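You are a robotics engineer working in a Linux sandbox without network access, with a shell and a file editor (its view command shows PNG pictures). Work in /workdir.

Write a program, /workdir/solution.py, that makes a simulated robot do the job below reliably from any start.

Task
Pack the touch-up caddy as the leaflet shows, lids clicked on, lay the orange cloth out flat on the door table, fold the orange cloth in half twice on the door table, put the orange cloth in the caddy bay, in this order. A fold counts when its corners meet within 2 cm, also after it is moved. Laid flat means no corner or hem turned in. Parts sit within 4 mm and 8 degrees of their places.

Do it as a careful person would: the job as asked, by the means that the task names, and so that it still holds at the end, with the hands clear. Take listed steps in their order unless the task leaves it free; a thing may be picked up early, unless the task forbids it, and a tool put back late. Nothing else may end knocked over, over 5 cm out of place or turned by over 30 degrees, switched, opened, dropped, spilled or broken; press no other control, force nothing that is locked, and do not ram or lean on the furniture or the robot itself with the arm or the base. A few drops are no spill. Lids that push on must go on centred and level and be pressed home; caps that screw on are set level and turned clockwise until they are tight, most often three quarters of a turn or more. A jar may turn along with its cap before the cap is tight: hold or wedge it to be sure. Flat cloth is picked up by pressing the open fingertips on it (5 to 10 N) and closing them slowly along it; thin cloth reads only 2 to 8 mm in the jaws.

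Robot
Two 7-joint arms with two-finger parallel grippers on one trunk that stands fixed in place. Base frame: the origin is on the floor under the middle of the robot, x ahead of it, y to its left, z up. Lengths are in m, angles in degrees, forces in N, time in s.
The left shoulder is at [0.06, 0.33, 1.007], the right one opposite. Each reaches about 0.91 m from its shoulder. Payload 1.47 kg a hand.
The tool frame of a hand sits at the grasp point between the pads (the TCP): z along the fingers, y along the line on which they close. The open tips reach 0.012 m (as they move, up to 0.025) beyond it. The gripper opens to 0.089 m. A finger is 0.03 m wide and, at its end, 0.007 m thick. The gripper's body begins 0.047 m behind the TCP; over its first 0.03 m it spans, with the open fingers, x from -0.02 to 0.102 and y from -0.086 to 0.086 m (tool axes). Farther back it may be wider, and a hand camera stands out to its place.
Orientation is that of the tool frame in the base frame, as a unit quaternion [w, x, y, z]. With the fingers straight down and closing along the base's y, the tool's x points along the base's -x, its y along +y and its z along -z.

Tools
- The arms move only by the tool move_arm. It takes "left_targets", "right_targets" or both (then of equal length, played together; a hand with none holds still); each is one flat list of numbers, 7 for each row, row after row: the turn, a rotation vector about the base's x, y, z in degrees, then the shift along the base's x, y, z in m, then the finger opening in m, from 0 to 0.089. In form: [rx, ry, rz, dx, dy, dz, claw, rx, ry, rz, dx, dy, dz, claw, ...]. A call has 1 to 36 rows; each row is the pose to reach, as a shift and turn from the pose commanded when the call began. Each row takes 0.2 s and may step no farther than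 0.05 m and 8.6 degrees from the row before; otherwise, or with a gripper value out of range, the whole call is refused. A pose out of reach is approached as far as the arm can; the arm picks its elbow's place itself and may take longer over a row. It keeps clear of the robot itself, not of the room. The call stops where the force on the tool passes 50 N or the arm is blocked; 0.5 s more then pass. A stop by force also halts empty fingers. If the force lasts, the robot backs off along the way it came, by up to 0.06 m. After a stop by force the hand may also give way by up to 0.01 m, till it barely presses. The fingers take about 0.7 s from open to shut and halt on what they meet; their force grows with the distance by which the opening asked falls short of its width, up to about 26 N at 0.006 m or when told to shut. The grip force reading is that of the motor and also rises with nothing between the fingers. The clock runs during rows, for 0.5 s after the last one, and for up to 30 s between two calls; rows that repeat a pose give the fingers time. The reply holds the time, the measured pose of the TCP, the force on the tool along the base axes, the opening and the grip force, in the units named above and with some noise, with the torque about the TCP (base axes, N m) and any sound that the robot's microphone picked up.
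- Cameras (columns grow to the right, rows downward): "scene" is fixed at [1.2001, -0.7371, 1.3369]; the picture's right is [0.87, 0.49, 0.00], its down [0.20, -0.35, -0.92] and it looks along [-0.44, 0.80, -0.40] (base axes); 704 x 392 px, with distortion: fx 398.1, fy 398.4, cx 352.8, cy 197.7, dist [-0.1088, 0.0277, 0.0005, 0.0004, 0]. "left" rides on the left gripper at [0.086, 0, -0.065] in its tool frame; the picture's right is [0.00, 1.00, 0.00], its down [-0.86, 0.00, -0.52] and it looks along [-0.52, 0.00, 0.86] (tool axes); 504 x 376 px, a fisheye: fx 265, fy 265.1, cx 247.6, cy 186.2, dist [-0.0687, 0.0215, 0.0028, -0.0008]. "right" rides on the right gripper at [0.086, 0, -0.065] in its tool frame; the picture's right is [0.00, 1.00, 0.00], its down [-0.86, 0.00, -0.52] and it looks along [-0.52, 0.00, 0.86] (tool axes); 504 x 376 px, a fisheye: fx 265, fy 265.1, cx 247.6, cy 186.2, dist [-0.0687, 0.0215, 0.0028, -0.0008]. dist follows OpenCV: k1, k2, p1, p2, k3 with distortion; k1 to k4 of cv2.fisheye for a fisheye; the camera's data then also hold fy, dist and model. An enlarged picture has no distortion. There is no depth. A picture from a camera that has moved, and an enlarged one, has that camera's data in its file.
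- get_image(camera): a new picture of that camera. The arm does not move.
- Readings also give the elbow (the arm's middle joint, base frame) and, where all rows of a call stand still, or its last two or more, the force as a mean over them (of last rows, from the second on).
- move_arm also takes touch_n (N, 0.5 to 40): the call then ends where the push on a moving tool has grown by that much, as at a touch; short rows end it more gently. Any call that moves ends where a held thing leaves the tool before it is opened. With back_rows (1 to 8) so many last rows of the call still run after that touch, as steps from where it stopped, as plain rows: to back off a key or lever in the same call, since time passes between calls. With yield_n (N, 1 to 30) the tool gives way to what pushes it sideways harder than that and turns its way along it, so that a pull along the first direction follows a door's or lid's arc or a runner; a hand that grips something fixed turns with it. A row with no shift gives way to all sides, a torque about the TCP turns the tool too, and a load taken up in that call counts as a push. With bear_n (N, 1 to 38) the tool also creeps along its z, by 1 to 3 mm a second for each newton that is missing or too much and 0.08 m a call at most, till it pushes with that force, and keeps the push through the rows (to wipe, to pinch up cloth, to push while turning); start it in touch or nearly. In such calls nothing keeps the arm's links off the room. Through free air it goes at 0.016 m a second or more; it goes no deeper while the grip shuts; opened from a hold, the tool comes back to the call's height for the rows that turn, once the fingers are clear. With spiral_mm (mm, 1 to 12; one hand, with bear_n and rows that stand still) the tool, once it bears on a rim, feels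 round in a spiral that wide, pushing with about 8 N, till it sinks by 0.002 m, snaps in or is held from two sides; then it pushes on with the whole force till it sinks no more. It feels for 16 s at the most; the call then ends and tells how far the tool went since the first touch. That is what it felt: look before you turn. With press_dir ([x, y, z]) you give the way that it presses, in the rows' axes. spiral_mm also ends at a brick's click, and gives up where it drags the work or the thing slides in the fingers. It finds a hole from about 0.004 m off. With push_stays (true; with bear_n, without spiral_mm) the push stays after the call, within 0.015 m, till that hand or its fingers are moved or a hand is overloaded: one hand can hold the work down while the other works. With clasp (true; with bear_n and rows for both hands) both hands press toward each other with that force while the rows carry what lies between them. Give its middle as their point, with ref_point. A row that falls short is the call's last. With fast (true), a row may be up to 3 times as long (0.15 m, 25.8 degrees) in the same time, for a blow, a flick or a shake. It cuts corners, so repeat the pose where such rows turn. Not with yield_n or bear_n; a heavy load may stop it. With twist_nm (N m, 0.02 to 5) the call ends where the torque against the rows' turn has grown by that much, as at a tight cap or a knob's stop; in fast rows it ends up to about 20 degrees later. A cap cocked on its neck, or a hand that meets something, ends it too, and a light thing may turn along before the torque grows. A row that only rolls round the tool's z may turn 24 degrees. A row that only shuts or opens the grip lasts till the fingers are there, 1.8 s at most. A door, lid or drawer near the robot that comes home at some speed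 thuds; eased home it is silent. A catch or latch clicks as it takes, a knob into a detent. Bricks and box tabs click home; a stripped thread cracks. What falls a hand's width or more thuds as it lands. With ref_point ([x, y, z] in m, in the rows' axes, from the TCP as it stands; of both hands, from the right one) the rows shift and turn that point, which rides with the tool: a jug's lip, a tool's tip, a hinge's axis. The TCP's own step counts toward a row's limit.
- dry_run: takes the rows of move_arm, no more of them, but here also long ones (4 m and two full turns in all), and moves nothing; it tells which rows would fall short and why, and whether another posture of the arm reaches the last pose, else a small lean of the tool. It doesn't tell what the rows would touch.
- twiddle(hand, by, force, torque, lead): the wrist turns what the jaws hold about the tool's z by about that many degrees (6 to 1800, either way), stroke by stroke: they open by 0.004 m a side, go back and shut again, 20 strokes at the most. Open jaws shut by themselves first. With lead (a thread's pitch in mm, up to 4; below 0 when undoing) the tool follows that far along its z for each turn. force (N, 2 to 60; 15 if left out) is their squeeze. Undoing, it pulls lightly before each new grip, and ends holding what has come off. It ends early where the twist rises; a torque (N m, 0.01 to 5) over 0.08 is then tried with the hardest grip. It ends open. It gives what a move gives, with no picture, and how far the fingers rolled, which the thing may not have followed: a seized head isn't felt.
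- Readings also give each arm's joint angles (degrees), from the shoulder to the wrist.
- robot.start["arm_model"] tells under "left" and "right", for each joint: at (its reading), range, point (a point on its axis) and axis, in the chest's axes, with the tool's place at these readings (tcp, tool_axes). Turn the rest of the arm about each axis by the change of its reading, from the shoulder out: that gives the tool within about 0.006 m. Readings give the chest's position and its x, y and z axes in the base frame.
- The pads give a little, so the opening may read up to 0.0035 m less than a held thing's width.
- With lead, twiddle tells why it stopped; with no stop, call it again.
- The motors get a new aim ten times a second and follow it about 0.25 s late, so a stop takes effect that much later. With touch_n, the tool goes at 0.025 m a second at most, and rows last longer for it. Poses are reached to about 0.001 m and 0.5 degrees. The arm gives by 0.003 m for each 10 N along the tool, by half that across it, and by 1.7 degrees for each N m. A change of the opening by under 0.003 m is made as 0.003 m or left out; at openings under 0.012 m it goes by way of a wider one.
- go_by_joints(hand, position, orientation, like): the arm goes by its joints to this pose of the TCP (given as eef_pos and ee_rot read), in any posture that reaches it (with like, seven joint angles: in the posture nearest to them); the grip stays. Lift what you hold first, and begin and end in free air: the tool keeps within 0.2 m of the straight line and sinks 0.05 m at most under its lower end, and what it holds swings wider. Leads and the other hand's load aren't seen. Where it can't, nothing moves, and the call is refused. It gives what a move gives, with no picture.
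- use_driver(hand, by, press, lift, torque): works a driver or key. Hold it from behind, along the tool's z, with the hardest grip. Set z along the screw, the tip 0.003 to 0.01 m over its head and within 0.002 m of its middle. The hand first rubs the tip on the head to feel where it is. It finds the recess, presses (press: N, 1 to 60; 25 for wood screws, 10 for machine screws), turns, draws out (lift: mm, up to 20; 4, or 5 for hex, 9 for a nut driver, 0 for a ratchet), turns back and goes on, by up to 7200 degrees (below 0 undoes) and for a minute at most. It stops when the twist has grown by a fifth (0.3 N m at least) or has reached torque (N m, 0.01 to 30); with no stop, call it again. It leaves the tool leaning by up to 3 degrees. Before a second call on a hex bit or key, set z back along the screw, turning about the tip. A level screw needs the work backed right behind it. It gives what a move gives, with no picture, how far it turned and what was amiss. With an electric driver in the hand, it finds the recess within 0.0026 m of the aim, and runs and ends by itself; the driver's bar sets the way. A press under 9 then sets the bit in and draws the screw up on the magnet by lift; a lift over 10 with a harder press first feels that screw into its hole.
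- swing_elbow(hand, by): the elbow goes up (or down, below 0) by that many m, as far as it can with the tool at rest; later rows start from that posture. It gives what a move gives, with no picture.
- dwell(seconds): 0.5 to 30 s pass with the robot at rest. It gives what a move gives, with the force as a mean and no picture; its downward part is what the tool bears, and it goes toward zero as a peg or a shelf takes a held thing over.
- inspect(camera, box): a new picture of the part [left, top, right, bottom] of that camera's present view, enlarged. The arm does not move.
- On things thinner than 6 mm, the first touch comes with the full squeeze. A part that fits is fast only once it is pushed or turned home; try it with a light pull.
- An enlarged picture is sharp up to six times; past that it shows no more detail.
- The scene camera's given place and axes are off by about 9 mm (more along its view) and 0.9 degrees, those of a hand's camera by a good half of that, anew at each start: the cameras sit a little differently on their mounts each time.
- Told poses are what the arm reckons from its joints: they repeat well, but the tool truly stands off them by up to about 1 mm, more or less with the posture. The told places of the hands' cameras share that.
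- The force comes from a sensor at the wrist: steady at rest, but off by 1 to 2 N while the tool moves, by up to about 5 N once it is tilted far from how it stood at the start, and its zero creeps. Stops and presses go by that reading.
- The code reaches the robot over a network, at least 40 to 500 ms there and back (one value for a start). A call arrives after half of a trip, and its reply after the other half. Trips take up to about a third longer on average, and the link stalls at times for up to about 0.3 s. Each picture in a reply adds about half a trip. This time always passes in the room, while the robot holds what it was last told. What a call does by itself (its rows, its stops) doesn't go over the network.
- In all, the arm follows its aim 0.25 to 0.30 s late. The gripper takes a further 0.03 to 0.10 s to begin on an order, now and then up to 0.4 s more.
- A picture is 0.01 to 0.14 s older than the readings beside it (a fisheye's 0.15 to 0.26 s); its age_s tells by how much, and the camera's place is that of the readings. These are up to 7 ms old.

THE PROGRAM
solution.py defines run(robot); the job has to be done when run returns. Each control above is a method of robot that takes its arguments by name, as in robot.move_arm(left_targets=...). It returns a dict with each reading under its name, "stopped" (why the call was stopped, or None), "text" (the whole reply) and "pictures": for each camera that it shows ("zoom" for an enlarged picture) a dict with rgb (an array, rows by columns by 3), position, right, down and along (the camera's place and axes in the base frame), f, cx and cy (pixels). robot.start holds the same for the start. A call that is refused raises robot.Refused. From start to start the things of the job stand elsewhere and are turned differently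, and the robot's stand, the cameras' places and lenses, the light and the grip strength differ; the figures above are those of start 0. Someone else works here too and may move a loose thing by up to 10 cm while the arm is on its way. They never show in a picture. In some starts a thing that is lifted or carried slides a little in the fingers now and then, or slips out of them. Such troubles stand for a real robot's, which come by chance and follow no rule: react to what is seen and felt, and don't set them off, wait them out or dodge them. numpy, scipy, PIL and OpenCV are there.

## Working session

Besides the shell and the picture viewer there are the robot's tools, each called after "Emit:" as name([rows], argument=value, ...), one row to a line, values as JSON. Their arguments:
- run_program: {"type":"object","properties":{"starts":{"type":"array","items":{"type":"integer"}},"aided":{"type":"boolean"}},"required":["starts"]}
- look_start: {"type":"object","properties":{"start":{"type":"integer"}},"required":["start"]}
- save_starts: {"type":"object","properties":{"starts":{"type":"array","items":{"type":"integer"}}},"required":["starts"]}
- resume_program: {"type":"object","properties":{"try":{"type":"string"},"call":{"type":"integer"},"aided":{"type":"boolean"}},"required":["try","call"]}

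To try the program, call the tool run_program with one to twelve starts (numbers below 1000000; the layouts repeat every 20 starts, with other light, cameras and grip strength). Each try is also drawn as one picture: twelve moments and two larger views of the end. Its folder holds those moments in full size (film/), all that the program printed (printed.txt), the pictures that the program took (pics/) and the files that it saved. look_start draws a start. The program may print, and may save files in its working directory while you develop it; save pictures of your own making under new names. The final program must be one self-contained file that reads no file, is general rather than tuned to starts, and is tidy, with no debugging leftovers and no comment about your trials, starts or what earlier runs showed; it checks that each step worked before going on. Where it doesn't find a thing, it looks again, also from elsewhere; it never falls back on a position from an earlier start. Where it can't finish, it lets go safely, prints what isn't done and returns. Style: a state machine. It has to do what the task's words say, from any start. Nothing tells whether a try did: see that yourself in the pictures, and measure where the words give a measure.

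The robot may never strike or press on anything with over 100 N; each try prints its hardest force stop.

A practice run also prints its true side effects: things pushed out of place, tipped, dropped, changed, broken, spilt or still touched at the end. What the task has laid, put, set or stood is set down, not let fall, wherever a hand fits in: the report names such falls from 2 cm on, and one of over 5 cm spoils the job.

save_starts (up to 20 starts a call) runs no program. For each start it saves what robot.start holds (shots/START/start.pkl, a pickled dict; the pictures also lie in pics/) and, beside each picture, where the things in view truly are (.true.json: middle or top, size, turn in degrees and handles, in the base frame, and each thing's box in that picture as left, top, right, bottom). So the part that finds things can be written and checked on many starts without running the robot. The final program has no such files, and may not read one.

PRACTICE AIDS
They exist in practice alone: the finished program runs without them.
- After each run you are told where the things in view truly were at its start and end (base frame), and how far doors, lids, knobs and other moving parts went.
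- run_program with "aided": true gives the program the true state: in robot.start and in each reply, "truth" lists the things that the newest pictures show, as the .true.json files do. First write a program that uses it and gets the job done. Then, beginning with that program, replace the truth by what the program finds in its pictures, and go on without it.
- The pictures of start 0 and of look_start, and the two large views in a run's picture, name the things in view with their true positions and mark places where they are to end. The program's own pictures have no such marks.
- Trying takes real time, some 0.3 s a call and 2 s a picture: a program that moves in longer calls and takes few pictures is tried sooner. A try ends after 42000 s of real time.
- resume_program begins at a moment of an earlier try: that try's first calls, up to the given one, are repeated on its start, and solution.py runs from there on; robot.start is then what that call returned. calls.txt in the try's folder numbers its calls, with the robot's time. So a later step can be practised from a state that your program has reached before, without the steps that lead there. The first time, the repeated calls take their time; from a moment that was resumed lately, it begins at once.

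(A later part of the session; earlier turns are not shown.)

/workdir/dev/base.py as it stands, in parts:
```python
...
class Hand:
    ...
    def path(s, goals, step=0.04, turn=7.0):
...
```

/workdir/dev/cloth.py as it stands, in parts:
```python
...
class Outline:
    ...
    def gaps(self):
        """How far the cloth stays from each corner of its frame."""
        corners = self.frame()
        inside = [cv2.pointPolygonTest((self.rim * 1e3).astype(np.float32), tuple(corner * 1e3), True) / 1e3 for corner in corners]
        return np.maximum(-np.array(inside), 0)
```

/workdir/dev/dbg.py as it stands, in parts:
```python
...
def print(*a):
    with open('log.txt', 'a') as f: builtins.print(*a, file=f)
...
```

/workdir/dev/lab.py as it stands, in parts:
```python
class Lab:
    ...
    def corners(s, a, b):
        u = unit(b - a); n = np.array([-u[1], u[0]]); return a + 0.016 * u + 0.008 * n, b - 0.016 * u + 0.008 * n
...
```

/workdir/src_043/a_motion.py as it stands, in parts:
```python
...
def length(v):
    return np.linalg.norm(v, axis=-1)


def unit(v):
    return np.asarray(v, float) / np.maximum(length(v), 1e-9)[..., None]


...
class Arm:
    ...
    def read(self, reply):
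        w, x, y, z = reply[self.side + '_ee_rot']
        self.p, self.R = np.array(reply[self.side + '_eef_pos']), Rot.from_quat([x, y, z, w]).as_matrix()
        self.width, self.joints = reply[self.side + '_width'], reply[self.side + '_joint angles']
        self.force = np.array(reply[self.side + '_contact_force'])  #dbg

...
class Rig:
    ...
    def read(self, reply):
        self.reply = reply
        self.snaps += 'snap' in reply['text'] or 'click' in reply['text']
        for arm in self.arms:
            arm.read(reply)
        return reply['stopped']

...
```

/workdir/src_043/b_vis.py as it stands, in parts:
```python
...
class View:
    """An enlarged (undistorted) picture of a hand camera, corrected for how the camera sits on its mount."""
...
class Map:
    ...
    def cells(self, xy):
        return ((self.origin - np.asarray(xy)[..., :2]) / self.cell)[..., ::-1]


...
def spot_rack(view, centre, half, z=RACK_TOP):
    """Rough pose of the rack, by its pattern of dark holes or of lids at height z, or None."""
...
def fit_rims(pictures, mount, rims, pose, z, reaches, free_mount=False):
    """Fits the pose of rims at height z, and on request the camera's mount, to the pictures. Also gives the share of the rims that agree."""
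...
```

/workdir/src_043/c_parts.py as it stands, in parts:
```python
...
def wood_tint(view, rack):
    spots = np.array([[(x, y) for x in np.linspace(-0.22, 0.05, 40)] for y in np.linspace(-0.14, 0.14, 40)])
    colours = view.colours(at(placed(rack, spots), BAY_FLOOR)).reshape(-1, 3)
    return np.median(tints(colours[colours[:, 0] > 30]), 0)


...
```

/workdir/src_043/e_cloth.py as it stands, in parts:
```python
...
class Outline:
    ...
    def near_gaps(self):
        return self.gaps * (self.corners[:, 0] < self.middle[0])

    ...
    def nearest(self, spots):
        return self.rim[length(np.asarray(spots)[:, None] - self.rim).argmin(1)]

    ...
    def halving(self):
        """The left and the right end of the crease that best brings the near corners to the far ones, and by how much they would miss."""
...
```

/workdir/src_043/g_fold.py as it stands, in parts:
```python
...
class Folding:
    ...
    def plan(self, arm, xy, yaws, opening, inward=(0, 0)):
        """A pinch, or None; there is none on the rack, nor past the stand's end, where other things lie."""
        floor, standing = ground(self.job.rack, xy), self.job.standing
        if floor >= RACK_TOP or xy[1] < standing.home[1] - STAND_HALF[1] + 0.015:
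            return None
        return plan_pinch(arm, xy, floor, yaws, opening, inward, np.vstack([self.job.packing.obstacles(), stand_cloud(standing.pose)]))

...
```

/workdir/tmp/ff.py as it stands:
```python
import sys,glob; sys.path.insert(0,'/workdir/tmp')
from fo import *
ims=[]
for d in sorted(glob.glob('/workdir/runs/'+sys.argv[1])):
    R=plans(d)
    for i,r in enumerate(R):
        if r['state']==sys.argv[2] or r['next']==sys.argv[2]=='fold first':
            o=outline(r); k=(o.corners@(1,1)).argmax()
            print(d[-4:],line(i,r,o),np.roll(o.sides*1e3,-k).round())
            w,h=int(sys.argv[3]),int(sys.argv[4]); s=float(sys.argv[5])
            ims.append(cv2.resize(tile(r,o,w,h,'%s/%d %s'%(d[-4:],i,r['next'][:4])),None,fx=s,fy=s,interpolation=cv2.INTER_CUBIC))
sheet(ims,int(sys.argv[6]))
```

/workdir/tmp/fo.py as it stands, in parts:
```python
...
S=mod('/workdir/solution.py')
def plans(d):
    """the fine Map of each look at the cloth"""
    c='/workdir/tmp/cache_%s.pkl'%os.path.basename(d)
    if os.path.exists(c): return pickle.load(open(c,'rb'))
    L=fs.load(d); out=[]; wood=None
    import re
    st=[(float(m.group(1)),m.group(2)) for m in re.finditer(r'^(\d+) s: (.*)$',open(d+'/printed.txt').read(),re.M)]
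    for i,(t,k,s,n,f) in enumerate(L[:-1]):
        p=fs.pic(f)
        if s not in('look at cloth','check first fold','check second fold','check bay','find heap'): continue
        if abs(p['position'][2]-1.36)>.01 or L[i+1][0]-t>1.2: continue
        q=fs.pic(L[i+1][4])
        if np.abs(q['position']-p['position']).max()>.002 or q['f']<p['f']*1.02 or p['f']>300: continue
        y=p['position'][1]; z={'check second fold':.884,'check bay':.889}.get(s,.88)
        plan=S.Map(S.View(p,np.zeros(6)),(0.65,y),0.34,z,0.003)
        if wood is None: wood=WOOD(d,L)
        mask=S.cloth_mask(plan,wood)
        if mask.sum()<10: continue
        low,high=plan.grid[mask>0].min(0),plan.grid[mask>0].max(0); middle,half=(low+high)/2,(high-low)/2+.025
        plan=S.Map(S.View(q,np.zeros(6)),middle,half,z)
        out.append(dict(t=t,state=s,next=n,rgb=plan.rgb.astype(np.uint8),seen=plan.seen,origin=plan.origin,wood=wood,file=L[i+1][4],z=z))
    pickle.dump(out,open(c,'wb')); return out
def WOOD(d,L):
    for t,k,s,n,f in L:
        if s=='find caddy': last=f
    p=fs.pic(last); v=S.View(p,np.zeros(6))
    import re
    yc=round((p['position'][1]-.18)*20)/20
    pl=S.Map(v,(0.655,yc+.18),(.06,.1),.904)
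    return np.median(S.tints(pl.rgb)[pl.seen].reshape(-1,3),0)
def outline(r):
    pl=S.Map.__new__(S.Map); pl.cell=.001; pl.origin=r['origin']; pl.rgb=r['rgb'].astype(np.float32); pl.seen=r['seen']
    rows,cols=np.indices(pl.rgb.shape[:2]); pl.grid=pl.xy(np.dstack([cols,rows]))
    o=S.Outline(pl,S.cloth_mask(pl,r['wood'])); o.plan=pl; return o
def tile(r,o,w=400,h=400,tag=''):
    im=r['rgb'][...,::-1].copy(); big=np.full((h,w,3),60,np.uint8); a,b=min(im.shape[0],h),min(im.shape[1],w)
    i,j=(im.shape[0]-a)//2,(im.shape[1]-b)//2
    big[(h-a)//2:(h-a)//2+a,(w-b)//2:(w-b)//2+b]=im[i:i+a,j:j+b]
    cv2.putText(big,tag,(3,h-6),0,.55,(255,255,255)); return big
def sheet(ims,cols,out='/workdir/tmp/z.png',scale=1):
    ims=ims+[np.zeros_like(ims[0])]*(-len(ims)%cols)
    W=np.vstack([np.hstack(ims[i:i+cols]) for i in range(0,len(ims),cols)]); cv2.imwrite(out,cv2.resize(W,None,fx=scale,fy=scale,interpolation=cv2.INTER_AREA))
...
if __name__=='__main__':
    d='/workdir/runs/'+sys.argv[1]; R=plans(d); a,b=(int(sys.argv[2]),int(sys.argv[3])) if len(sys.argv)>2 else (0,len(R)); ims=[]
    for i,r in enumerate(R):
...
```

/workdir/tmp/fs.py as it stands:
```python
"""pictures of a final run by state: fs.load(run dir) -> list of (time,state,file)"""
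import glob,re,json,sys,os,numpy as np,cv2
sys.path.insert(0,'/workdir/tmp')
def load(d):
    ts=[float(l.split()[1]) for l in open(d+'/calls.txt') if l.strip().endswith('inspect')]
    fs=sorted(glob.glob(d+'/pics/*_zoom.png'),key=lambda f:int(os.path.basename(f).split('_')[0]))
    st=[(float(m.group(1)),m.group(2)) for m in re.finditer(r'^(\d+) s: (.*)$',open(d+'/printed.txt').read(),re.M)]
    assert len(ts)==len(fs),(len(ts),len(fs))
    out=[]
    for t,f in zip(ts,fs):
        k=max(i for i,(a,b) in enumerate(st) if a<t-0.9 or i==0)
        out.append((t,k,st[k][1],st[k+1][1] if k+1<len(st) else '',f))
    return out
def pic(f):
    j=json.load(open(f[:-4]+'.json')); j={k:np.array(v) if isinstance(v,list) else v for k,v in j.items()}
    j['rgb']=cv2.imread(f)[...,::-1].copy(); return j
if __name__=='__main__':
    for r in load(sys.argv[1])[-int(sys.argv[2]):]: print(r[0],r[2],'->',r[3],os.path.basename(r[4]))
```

View /workdir/tmp/z.png

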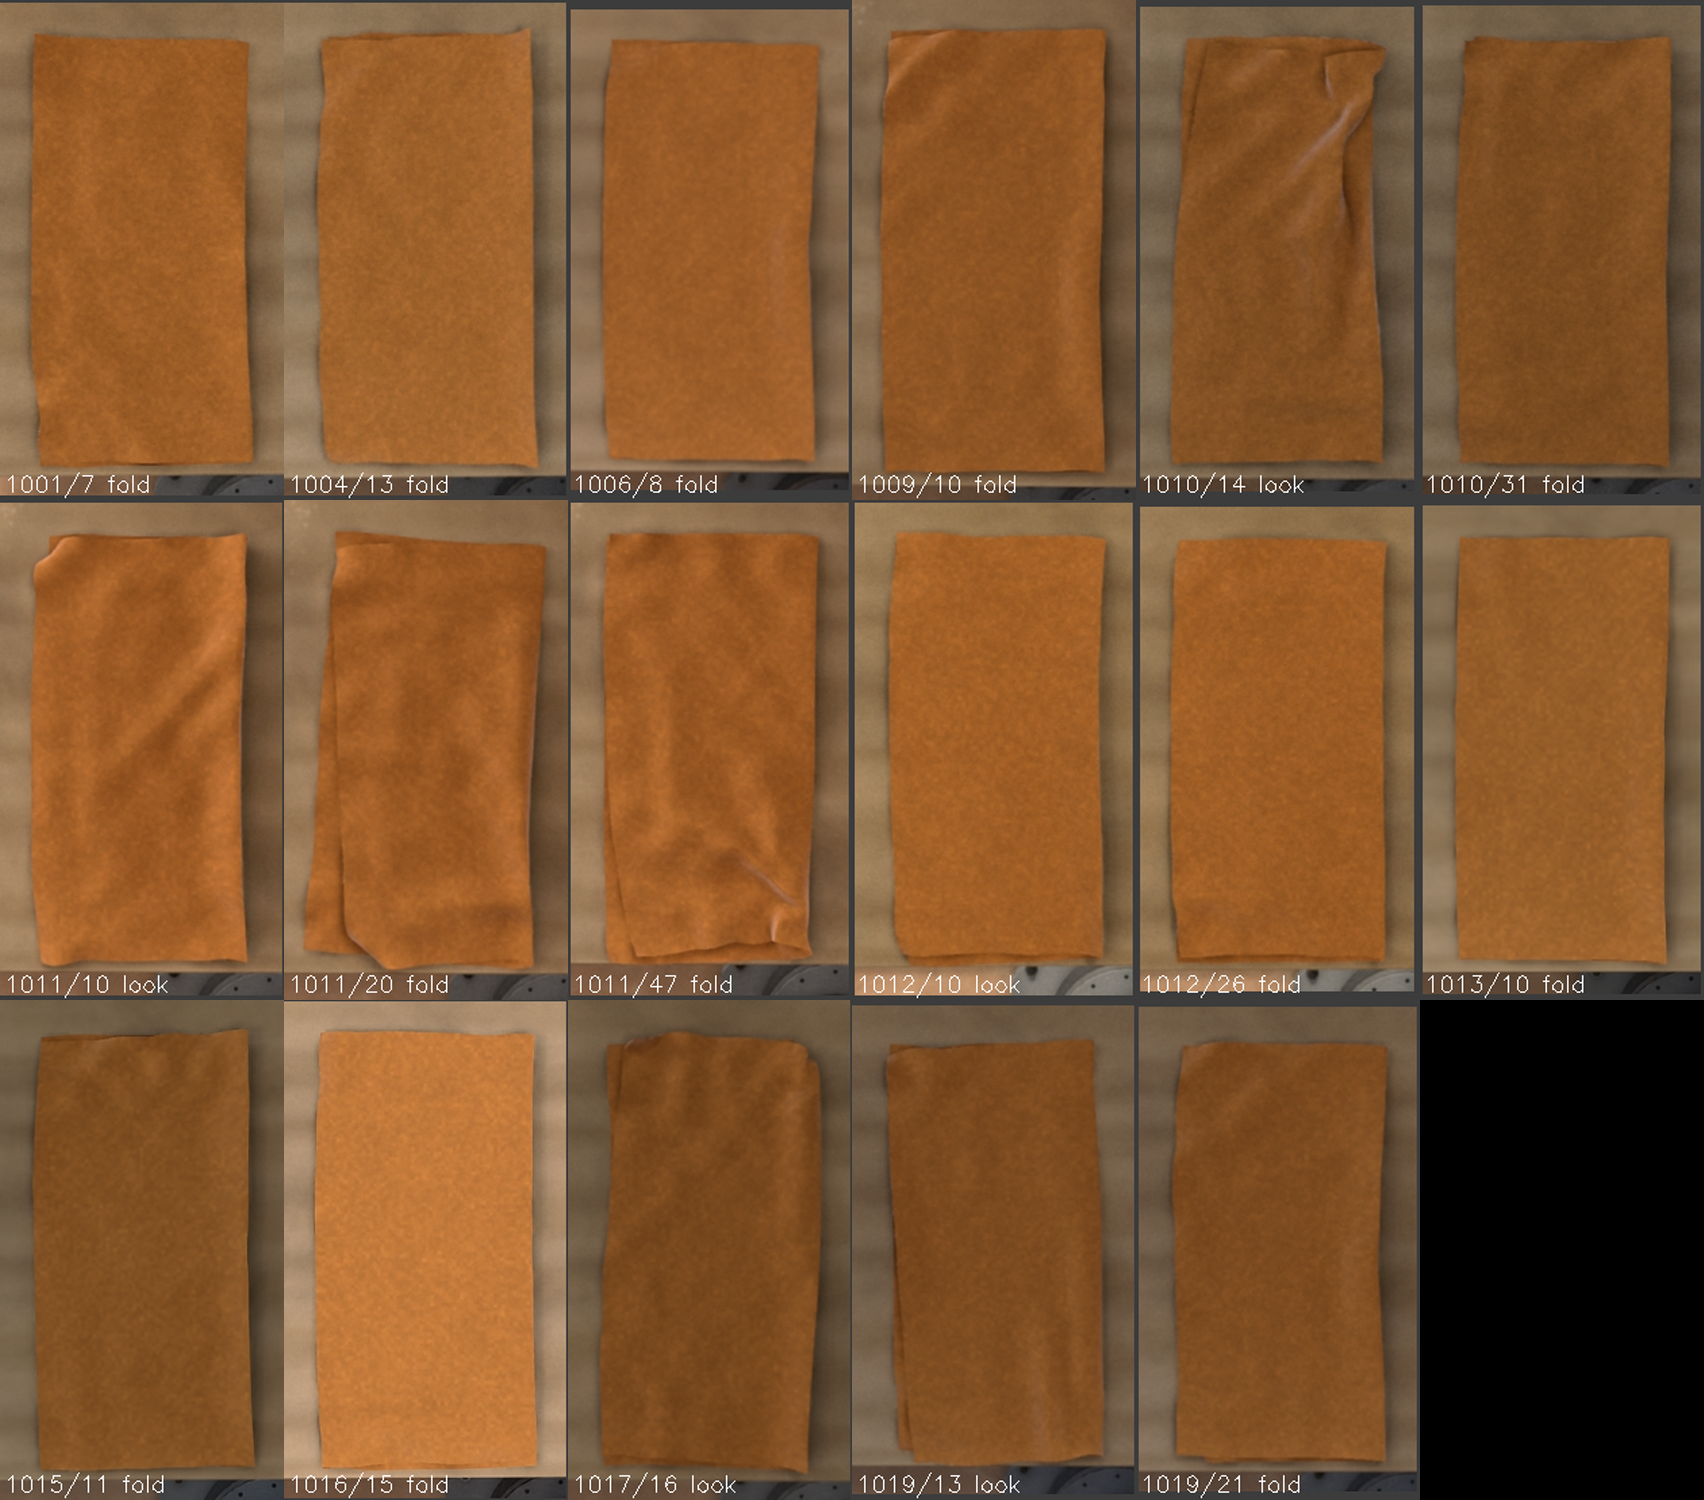

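```bash
cd /workdir; sed -n 66,100p src/f_pack.py; python tmp/ff.py '043_*' 'check second fold' 200 200 1.5 6; cp tmp/z.png tmp/z1.png;  python tmp/ff.py '043_*' 'check bay' 200 200 1.5 6; python -c "
import cv2,numpy as np
cv2.imwrite('tmp/z.png',np.vstack([cv2.imread('tmp/z1.png'),cv2.imread('tmp/z.png')]))"
```

```text
        return agreeing > 0.4

    def find_caddy(self):
        for y in (0.6, 0.35, 0.75, 0.1):
            self.rig.go(self.arm, self.eye.pose([0.55, y, 1.33], 0, 28), still=1)
            view = self.eye.look((0.62, y), (0.2, 0.3))
            self.job.rack = spot_rack(view, (0.62, y), (0.22, 0.35))
            if self.job.rack is not None and self.calibrate(view):
                return self.survey_parts
        raise Trouble('the caddy was not found')

    def calibrate(self, far_view):
        """Finds the camera's mount and the rack's pose from views at several turns, and lists the seats."""
        pictures = [far_view.picture]
        for y, yaw in ((0.06, 0), (0.0, 75), (0.0, -40), (-0.06, 0)):
            self.rig.go(self.arm, self.eye.pose(at(placed(self.job.rack, (0.02, y)), 1.11), self.job.rack[2] + yaw, 25), still=2)
            pictures.append(self.eye.look(placed(self.job.rack, (0.018, 0)), (0.05, 0.12), RACK_TOP).picture)
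        rack, mount, agreeing = fit_rims(pictures, np.zeros(6), RACK_RIMS, self.job.rack, RACK_TOP, (0.008, 0.005, 0.003, 0.0015, 0.001), True)
        dbg('rack', rack, mount, agreeing)  #dbg
        if agreeing < 0.7:
            return False
        self.job.rack, self.eye.mount = rack, mount
        view = View(far_view.picture, mount)
        self.job.wood = wood_tint(view, rack)
        columns = list(zip(read_strips(view, self.job.wood, rack), COLUMNS))
        self.seats = ([Seat(STICK, paint, np.array([SLOT_X, y])) for paint, y in columns] + [Seat(JAR, paint, np.array([0, y])) for paint, y in columns]
                      + [Seat(LID, 'black', np.array([0, y])) for y in COLUMNS] + [Seat(MARKER, 'walnut', np.array([0, MARKER_Y]))])
        return True

    def survey_parts(self):
        """Lists the loose parts in and around the caddy; each look that misses a part is made from another side."""
        job, first = self.job, self.overview is None
        middle = placed(job.rack, ((-0.09, 0.02), (-0.05, 0.14), (0.05, 0.02), (0.08, 0.18))[self.vain_looks % 4])
        self.travel(*self.eye.pose(at(middle - (0.02, 0), 1.29), 0, 25), WIDE, still=1)
        self.rig.raise_elbow(self.arm)
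1001  8  490 sh 0.270 FL/NL/NR/FR  3  3  2  8 minside 152 miss  1 -> find bay [164. 158. 158. 161.]
1004 14  770 sh 0.264 FL/NL/NR/FR  3  3  1  3 minside 151 miss  3 -> find bay [157. 158. 159. 159.]
1006  9  854 sh 0.253 FL/NL/NR/FR  3  1  4  4 minside 147 miss  1 -> find bay [158. 151. 155. 158.]
1009 11  626 sh 0.281 FL/NL/NR/FR  3  1  3  4 minside 157 miss  0 -> find bay [165. 160. 164. 165.]
1010 32 1320 sh 0.263 FL/NL/NR/FR  1  2  2  4 minside 151 miss  4 -> find bay [161. 158. 156. 158.]
1011 21  910 sh 0.266 FL/NL/NR/FR  2  1  2  9 minside 147 miss  8 -> look at cloth [171. 153. 155. 158.]
1011 48 1642 sh 0.261 FL/NL/NR/FR  5  3  1  2 minside 151 miss  2 -> find bay [161. 158. 156. 157.]
1012 27 1030 sh 0.255 FL/NL/NR/FR  4  4  1  2 minside 147 miss  2 -> find bay [160. 153. 155. 155.]
1013 11  684 sh 0.252 FL/NL/NR/FR  3  0  1  1 minside 146 miss  0 -> find bay [160. 148. 156. 155.]
1015 12  700 sh 0.267 FL/NL/NR/FR  3  4  2  2 minside 154 miss  2 -> find bay [159. 158. 161. 160.]
1016 16  821 sh 0.272 FL/NL/NR/FR  3  4  1  5 minside 154 miss  3 -> find bay [160. 162. 162. 160.]
1019 22 1090 sh 0.253 FL/NL/NR/FR  6  3  3  6 minside 147 miss  2 -> find bay [158. 153. 154. 157.]
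1001  9  526 sh 0.265 FL/NL/NR/FR  4  1  4  3 minside 152 miss  1 -> bring back [158. 157. 158. 162.]
1004 15  810 sh 0.264 FL/NL/NR/FR  6  2  1  7 minside 152 miss  2 -> bring back [161. 157. 156. 158.]
1006 10  893 sh 0.249 FL/NL/NR/FR  1  1  1  5 minside 149 miss  2 -> bring back [155. 152. 153. 155.]
1009 12  665 sh 0.280 FL/NL/NR/FR  2  1  2  3 minside 158 miss  1 -> bring back [165. 162. 162. 163.]
1010 33 1362 sh 0.261 FL/NL/NR/FR  7  1  1  0 minside 150 miss  3 -> bring back [163. 155. 155. 156.]
1011 49 1680 sh 0.262 FL/NL/NR/FR  0  2  2  6 minside 153 miss  3 -> bring back [161. 156. 155. 158.]
1012 28 1068 sh 0.254 FL/NL/NR/FR  5  0  4  2 minside 151 miss  1 -> bring back [157. 154. 153. 157.]
1013 12  725 sh 0.251 FL/NL/NR/FR  3  1  1  1 minside 150 miss  1 -> bring back [156. 154. 154. 153.]
1015 13  741 sh 0.266 FL/NL/NR/FR  3  1  1  6 minside 154 miss  2 -> bring back [160. 158. 158. 159.]
1016 17  862 sh 0.269 FL/NL/NR/FR  5  0  2  3 minside 155 miss  1 -> bring back [162. 160. 157. 160.]
1019 23 1128 sh 0.248 FL/NL/NR/FR  0  2  1  4 minside 149 miss  2 -> bring back [154. 152. 152. 155.]
```

View /workdir/tmp/z.png

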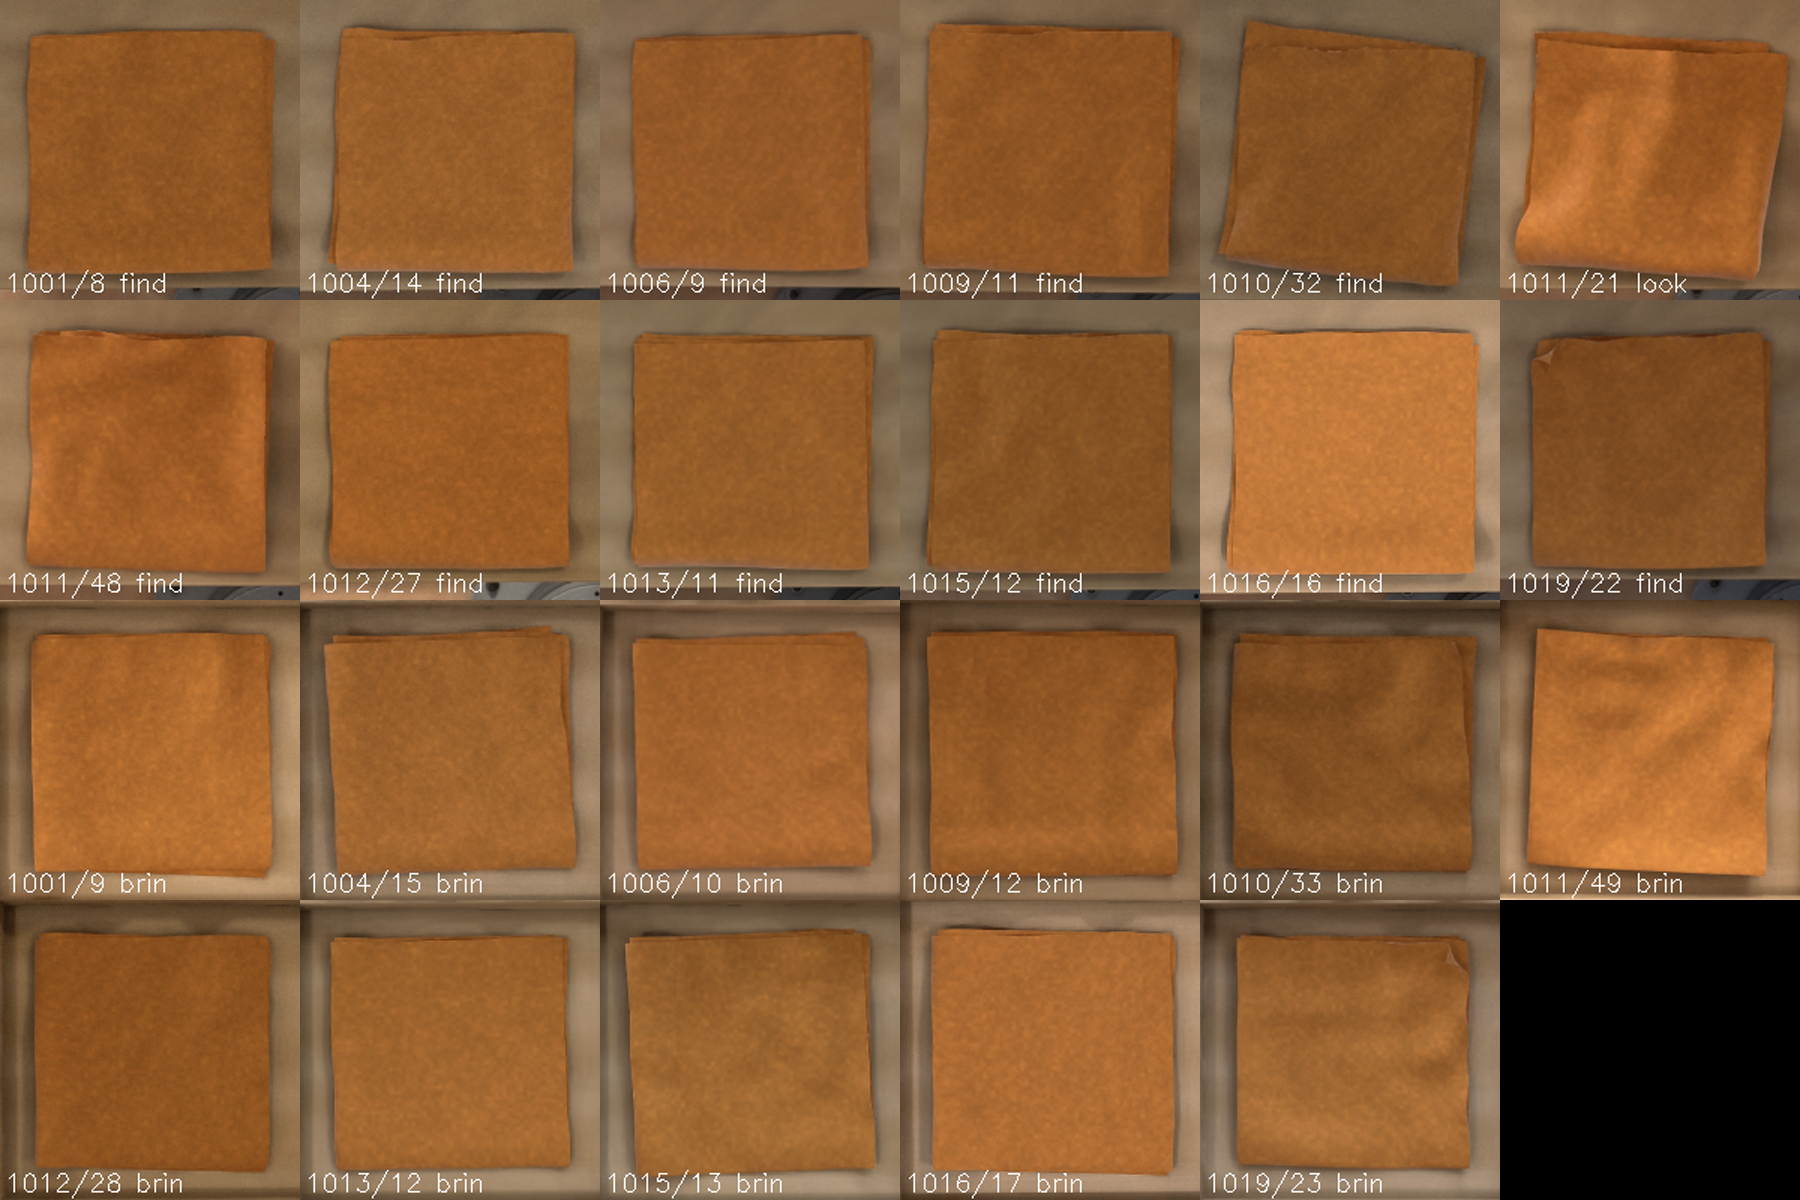

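```bash
cd /workdir; python - <<'E'
import re
s=open('tmp/fo.py').read()
a=s.index('def WOOD'); b=s.index('def outline(')
s=s[:a]+'''def WOOD(d,L):
    ps=[fs.pic(f) for t,k,s,n,f in L[:5]]; y=0.6
    rack=S.spot_rack(S.View(ps[0],np.zeros(6)),(0.62,y),(0.22,0.35))
    rack,mount,ag=S.fit_rims(ps,np.zeros(6),S.RACK_RIMS,rack,S.RACK_TOP,(0.008,0.005,0.003,0.0015,0.001),True)
    assert ag>.7,ag
    return S.wood_tint(S.View(ps[0],mount),rack),mount
'''+s[b:]
s=s.replace("out=[]; wood=None","out=[]; wood,mount=WOOD(d,L)").replace("        if wood is None: wood=WOOD(d,L)\n","").replace("S.View(p,np.zeros(6)),(0.65","S.View(p,mount),(0.65").replace("S.View(q,np.zeros(6))","S.View(q,mount)").replace("z=z))","z=z,mount=mount))")
open('tmp/fo.py','w').write(s)
E
rm tmp/cache_043*; cat > tmp/fb.py <<'E'
import sys,glob; sys.path.insert(0,'/workdir/tmp')
from fo import *
def crop(r,o,c,h=40,s=2):
    u=o.plan.cells(c+0.012*S.unit(o.middle-c)); im=cv2.getRectSubPix(r['rgb'][...,::-1].copy(),(2*h,2*h),tuple(map(float,u)))
    return cv2.resize(im,None,fx=s,fy=s,interpolation=cv2.INTER_CUBIC)
ims=[]
for d in sorted(glob.glob('/workdir/runs/'+sys.argv[1])):
    R=plans(d)
    for i,r in enumerate(R[:-1]):
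        if r['next']=='brush corners':
            o,p=outline(r),outline(R[i+1])
            for c,g in zip(o.corners,o.near_gaps()):
                if g>.009:
                    g2=p.gaps[S.length(p.corners-c).argmin()]
                    im=np.hstack([crop(r,o,c),crop(R[i+1],p,c),np.zeros((160,6,3),np.uint8)])
                    cv2.putText(im,'%s/%d %d>%d %s'%(d[-4:],i,g*1e3,g2*1e3,R[i+1]['next'][:8]),(3,14),0,.5,(255,255,255)); ims.append(im)
sheet(ims,5)
E
python tmp/fb.py '043_*'
```

```text
(no output)
```

View /workdir/tmp/z.png

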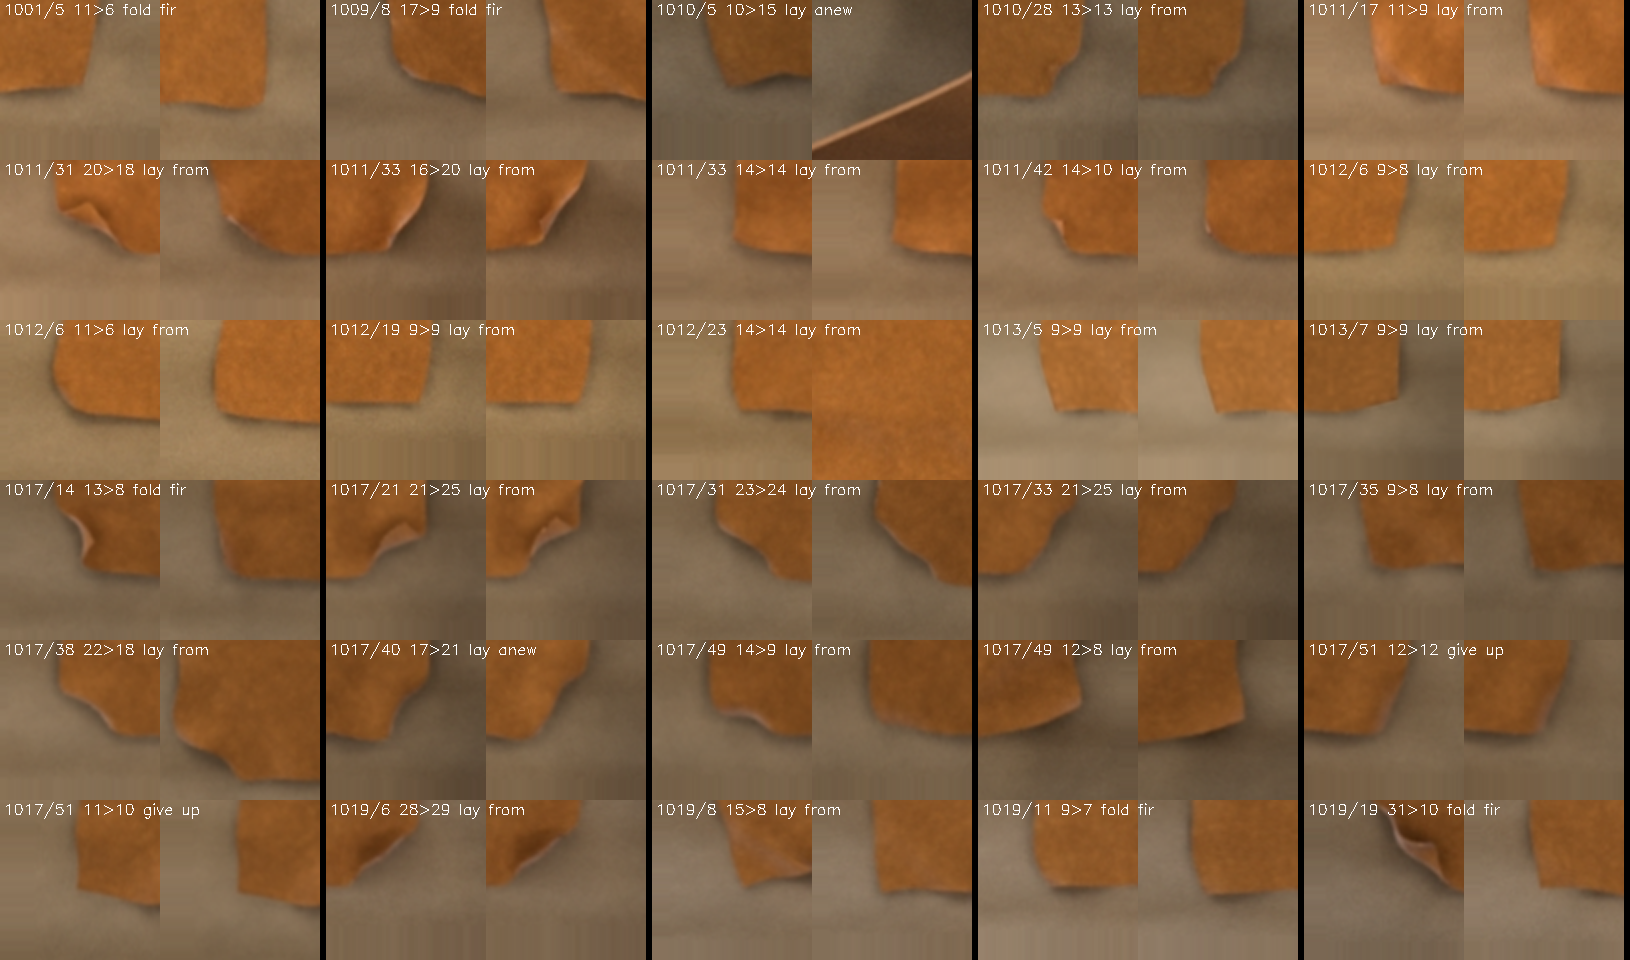

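```bash
cd /workdir; cat > tmp/fq.py <<'E'
import sys,glob; sys.path.insert(0,'/workdir/tmp')
from fo import *
for d in sorted(glob.glob('/workdir/runs/'+sys.argv[1])):
    R=plans(d); print(d[-4:]); row=[]
    for i,r in enumerate(R):
        if r['state']!='look at cloth': continue
        o=outline(r); n={'lay from both hands':'B','lay anew':'A','brush corners':'br','fold first':'FOLD'}.get(r['next'],r['next'])
        if o.share<.9: row.append('%d:%.2f %s'%(i,o.share,n))
        else:
            k=(o.corners@(1,1)).argmax(); g=np.roll(o.gaps,-k)*1e3; tips=o.nearest(o.corners); sd=S.length(tips-np.roll(tips,1,0))
            row.append('%d:%.2f(%d %d %d %d)s%d m%d %s'%(i,o.share,*g,sd.min()*1e3,o.halving()[2]*1e3,n))
    print('  '+' | '.join(row))
E
python tmp/fq.py '043_*'; python - <<'E'
import sys,glob; sys.path.insert(0,'/workdir/tmp')
from fo import *
ims=[]
for d in sorted(glob.glob('/workdir/runs/043_*')):
    R=plans(d); i=max(i for i,r in enumerate(R) if r['next']=='fold first')
    ims.append(cv2.resize(tile(R[i],None,370,370,'%s/%d'%(d[-4:],i)),None,fx=1.2,fy=1.2,interpolation=cv2.INTER_CUBIC))
sheet(ims,4)
E
```

```text
1001
  2:0.49 A | 3:0.58 B | 4:0.61 B | 5:1.01(3 2 11 6)s303 m4 br | 6:1.01(3 1 6 5)s300 m4 FOLD
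1004
  2:0.49 A | 3:0.31 A | 4:0.42 B | 5:0.47 A | 6:0.55 B | 7:0.52 B | 8:0.86 B | 9:0.79 B | 10:0.96(9 11 3 46)s262 m46 B | 11:0.85 B | 12:1.02(4 6 6 5)s303 m5 FOLD
1006
  2:0.33 A | 3:0.40 B | 4:0.44 B | 5:0.72 B | 6:0.99(6 4 8 3)s298 m12 B | 7:1.03(3 5 5 4)s306 m7 FOLD
1009
  2:0.48 A | 3:0.47 A | 4:0.52 B | 5:0.60 B | 6:1.01(4 4 2 30)s285 m19 B | 7:1.00(32 3 4 7)s280 m31 B | 8:1.03(5 17 3 1)s298 m13 br | 9:1.04(5 9 2 0)s307 m6 FOLD
1010
  1:0.28 A | 2:0.37 A | 3:0.41 B | 4:0.51 B | 5:0.96(6 10 5 23)s275 m20 br | 6:0.18 A | 7:0.30 A | 8:0.35 A | 9:0.35 A | 10:0.39 B | 11:0.51 A | 12:0.99(4 10 3 9)s293 m13 B | 13:1.02(3 4 3 0)s307 m2 FOLD | 15:0.49 B | 16:0.50 B | 17:0.41 A | 18:0.46 B | 19:0.48 B | 20:0.48 B | 21:0.39 B | 22:0.44 B | 23:0.83 B | 24:0.94(13 4 8 11)s275 m25 B | 25:0.93(3 11 3 14)s267 m14 B | 26:0.93(15 6 12 7)s261 m9 B | 27:0.90(8 19 7 6)s243 m33 B | 28:1.00(0 4 13 8)s296 m9 br | 29:1.00(0 4 13 7)s297 m10 B | 30:1.01(4 3 4 7)s302 m7 FOLD
1011
  2:0.40 A | 3:0.46 B | 4:0.57 B | 5:0.87 B | 6:0.82 B | 7:0.92(16 5 34 24)s242 m33 B | 8:0.99(21 7 4 5)s291 m11 B | 9:1.02(4 8 8 4)s299 m3 FOLD | 11:0.51 B | 12:0.48 B | 13:0.43 A | 14:0.51 B | 15:0.59 B | 16:0.94(27 3 14 6)s258 m18 B | 17:0.99(10 11 5 7)s288 m4 br | 18:0.99(11 9 5 8)s289 m4 B | 19:1.00(5 6 5 4)s296 m3 FOLD | 22:0.27 A | 23:0.27 A | 24:0.51 B | 25:0.50 B | 26:0.64 B | 27:0.47 B | 28:0.47 B | 29:0.64 B | 30:0.48 B | 31:0.99(3 20 0 2)s290 m25 br | 32:0.99(3 18 1 3)s292 m25 B | 33:0.98(0 14 16 3)s283 m25 br | 34:0.98(0 14 20 3)s283 m26 B | 35:0.88 A | 36:0.43 B | 37:0.40 B | 38:0.74 B | 39:0.74 B | 40:0.80 B | 41:1.01(14 6 3 5)s298 m17 B | 42:0.99(4 14 4 5)s294 m11 br | 43:0.99(4 10 5 6)s293 m11 B | 44:0.93(4 6 9 2)s276 m13 B | 45:0.98(11 7 3 10)s283 m15 B | 46:1.01(4 7 5 6)s301 m8 FOLD
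1012
  2:0.37 A | 3:0.47 A | 4:0.48 B | 5:0.55 B | 6:0.98(6 11 9 6)s289 m3 br | 7:0.98(7 6 8 6)s293 m5 B | 8:1.00(11 5 7 6)s296 m5 B | 9:1.01(5 6 6 6)s303 m7 FOLD | 11:0.51 B | 12:0.50 B | 13:0.49 B | 14:0.48 B | 15:0.47 A | 16:0.35 A | 17:0.37 B | 18:0.58 B | 19:0.96(5 6 9 0)s290 m10 br | 20:0.96(5 6 9 0)s291 m10 B | 21:0.99(4 6 7 2)s294 m11 B | 22:0.98(8 3 5 10)s294 m7 B | 23:0.95(7 14 4 3)s263 m35 br | 24:0.96(4 14 3 3)s264 m33 B | 25:1.01(4 6 4 4)s304 m6 FOLD
1013
  2:0.48 A | 3:0.56 B | 4:0.63 B | 5:1.01(3 9 2 4)s299 m6 br | 6:1.01(3 9 3 4)s299 m6 B | 7:1.02(0 3 9 5)s303 m4 br | 8:1.02(1 3 9 4)s302 m5 B | 9:1.02(5 2 3 3)s303 m8 FOLD
1015
  2:0.34 A | 3:0.35 A | 4:0.42 B | 5:0.50 B | 6:0.51 B | 7:0.50 B | 8:0.89 B | 9:1.00(10 5 7 5)s295 m12 B | 10:1.02(4 9 3 4)s299 m6 FOLD
1016
  2:0.32 A | 3:0.38 B | 4:0.41 B | 5:0.40 B | 6:0.65 A | 7:0.49 B | 8:0.48 B | 9:0.52 B | 10:0.94(10 2 17 2)s282 m3 B | 11:1.00(5 2 5 3)s300 m10 B | 12:0.99(5 3 3 9)s294 m6 B | 13:1.00(6 3 4 2)s296 m11 B | 14:1.01(3 4 3 6)s304 m4 FOLD
1017
  2:0.39 A | 3:0.60 B | 4:0.48 B | 5:0.43 A | 6:0.49 B | 7:0.50 A | 8:0.41 B | 9:0.52 B | 10:0.91(15 14 13 15)s262 m17 B | 11:0.95(16 9 18 15)s252 m8 B | 12:0.87 B | 13:0.94(6 24 5 8)s255 m39 B | 14:1.01(6 13 7 3)s295 m11 br | 15:1.01(6 8 6 3)s296 m5 FOLD | 17:0.51 B | 18:0.75 B | 19:0.73 B | 20:0.99(6 5 12 4)s286 m7 B | 21:1.02(6 3 21 4)s291 m16 br | 22:1.02(6 2 25 3)s288 m19 B | 23:1.02(5 6 3 12)s297 m10 A | 24:0.29 B | 25:0.34 B | 26:0.66 B | 27:0.58 B | 28:0.80 B | 29:0.78 B | 30:0.88 B | 31:0.96(15 23 5 7)s265 m14 br | 32:0.97(15 24 5 7)s268 m14 B | 33:1.00(3 4 21 5)s292 m21 br | 34:1.00(4 4 25 5)s290 m24 B | 35:0.98(5 9 3 25)s287 m20 br | 36:0.99(5 8 3 25)s287 m20 B | 37:0.99(25 6 5 8)s285 m26 B | 38:1.00(9 22 3 7)s282 m14 br | 39:1.01(4 18 4 7)s286 m13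 B | 40:0.99(18 5 17 5)s283 m30 br | 41:0.99(17 5 21 6)s282 m31 A | 42:0.40 B | 43:0.36 B | 44:0.35 A | 45:0.30 B | 46:0.44 B | 47:0.86 B | 48:0.91(17 19 32 12)s264 m27 B | 49:0.99(10 14 12 30)s275 m20 br | 50:0.99(11 9 8 30)s280 m26 B | 51:0.96(28 11 12 12)s263 m40 br | 52:0.96(28 10 12 11)s264 m40 give up
1019
  2:0.39 A | 3:0.52 A | 4:0.62 B | 5:0.64 B | 6:0.97(22 1 28 3)s273 m22 br | 7:0.97(22 1 29 3)s272 m22 B | 8:1.00(6 15 1 13)s296 m5 br | 9:1.01(6 8 2 12)s294 m7 B | 10:1.02(13 3 7 6)s296 m6 B | 11:1.00(4 9 2 3)s294 m7 br | 12:1.00(4 7 2 3)s296 m5 FOLD | 14:0.52 B | 15:0.49 B | 16:0.45 A | 17:0.45 B | 18:0.67 B | 19:1.01(5 31 4 7)s286 m19 br | 20:1.02(4 10 4 8)s301 m4 FOLD
```

View /workdir/tmp/z.png

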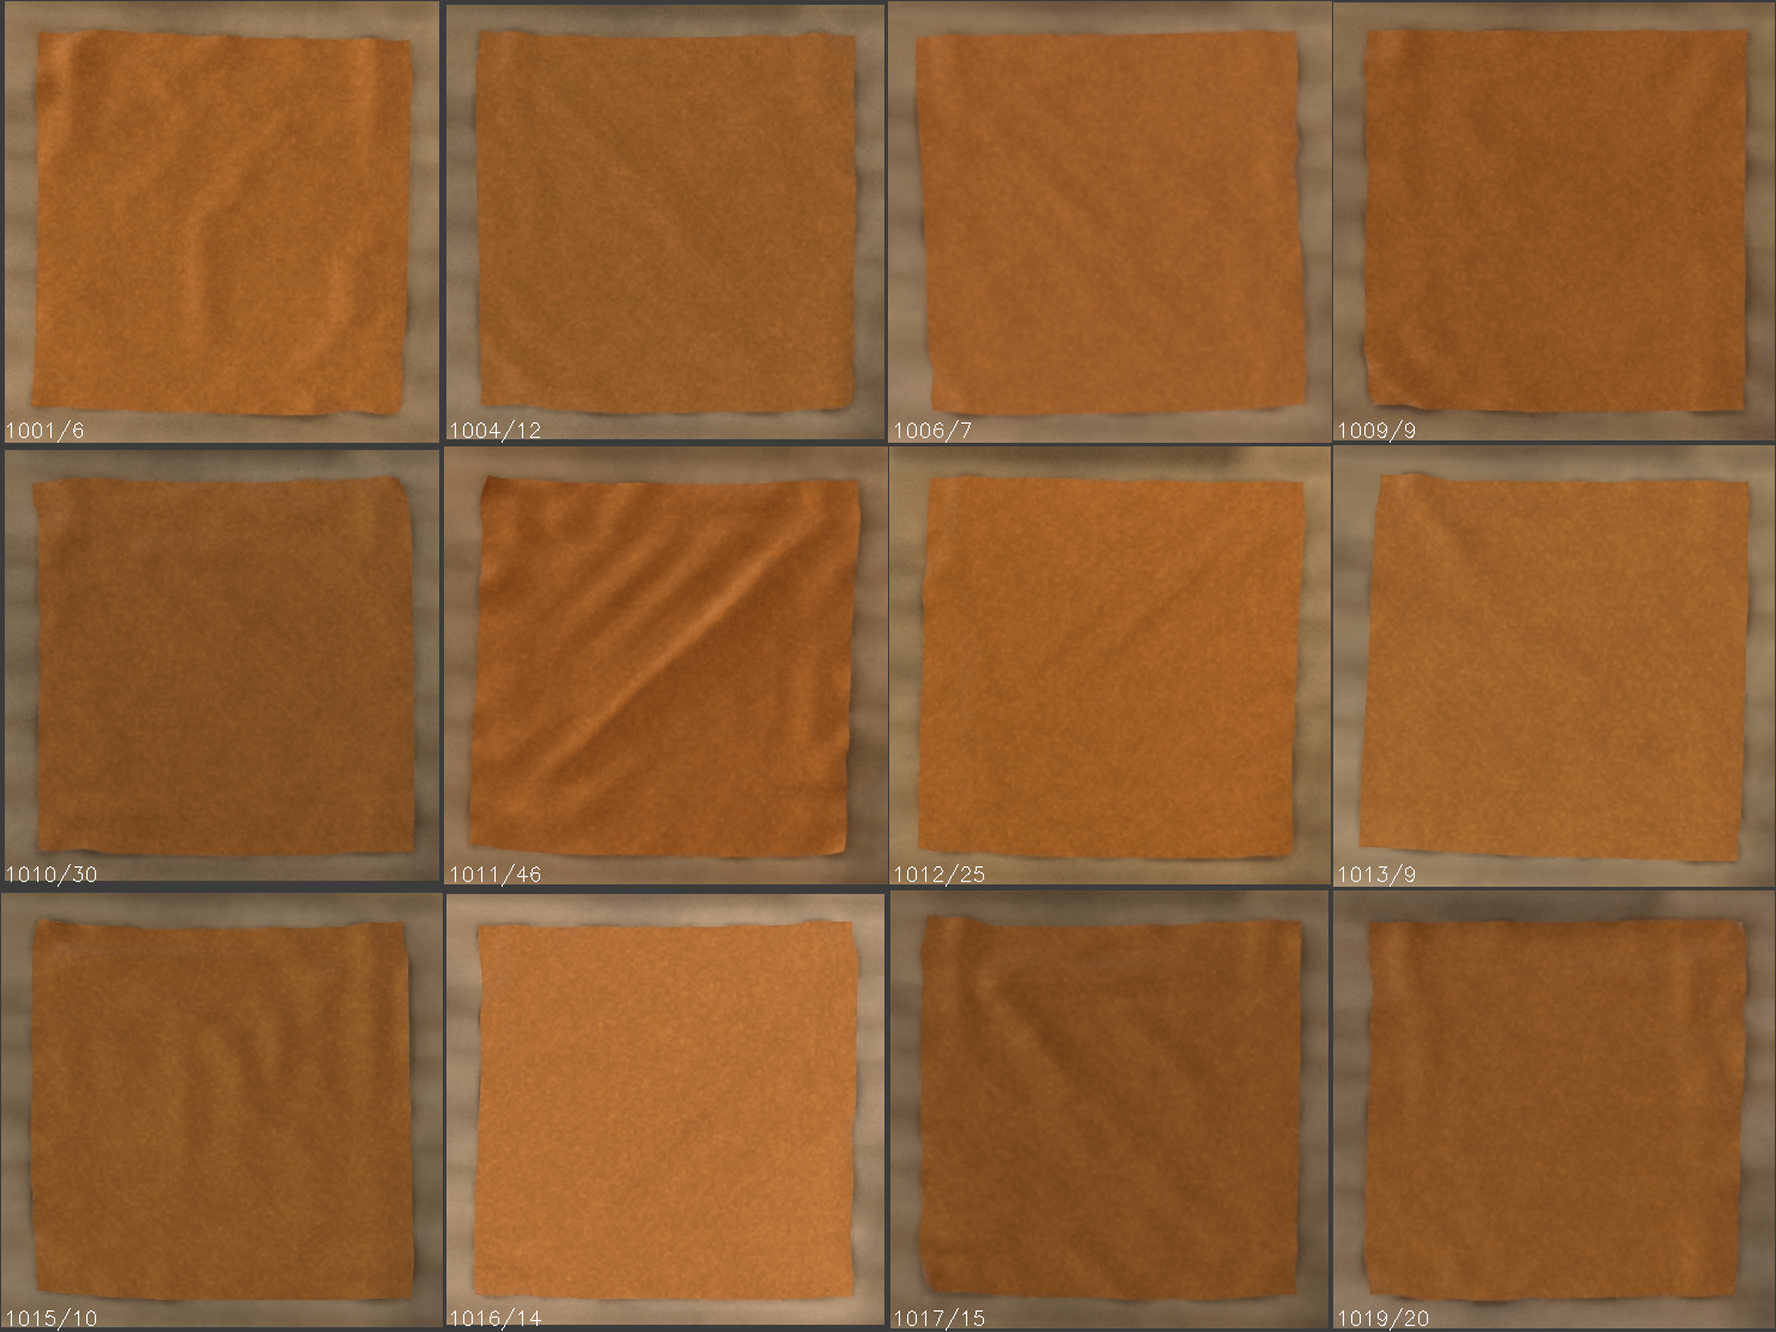

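```bash
cd /workdir; python tmp/fs.py runs/043_start1010 400 | awk '$1>515 && $1<600'; grep -n "" runs/043_start1010/calls.txt | awk '$2>515 && $2<570' | cut -d: -f2 | tr '\n' ';'; python - <<'E'
import sys; sys.path.insert(0,'/workdir/tmp'); sys.path.insert(0,'/workdir/dev')
import fs,sheet
L=[r[4] for r in fs.load('runs/043_start1010') if 515<r[0]<600]
sheet.sheet(L,cols=4,w=440)
E
```

```text
521.5 look at cloth -> brush corners 288_zoom.png
522.2 brush corners -> look at cloth 289_zoom.png
538.2 look at cloth -> lay anew 296_zoom.png
538.9 look at cloth -> lay anew 297_zoom.png
566.1 look at cloth -> lay anew 306_zoom.png
566.8 look at cloth -> lay anew 307_zoom.png
593.4 look at cloth -> lay anew 316_zoom.png
594.1 lay anew -> look at cloth 317_zoom.png
241 516.0 s move_arm;242 517.6 s move_arm;243 521.1 s move_arm;244 521.5 s inspect;245 522.2 s inspect;246 525.3 s move_arm;247 530.8 s move_arm;248 532.2 s move_arm;249 534.8 s move_arm;250 537.8 s move_arm;251 538.2 s inspect;252 538.9 s inspect;253 542.5 s move_arm;254 547.1 s move_arm;255 551.9 s move_arm;256 557.1 s move_arm;257 560.8 s move_arm;258 562.3 s move_arm;259 565.6 s move_arm;260 566.1 s inspect;261 566.8 s inspect;
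```

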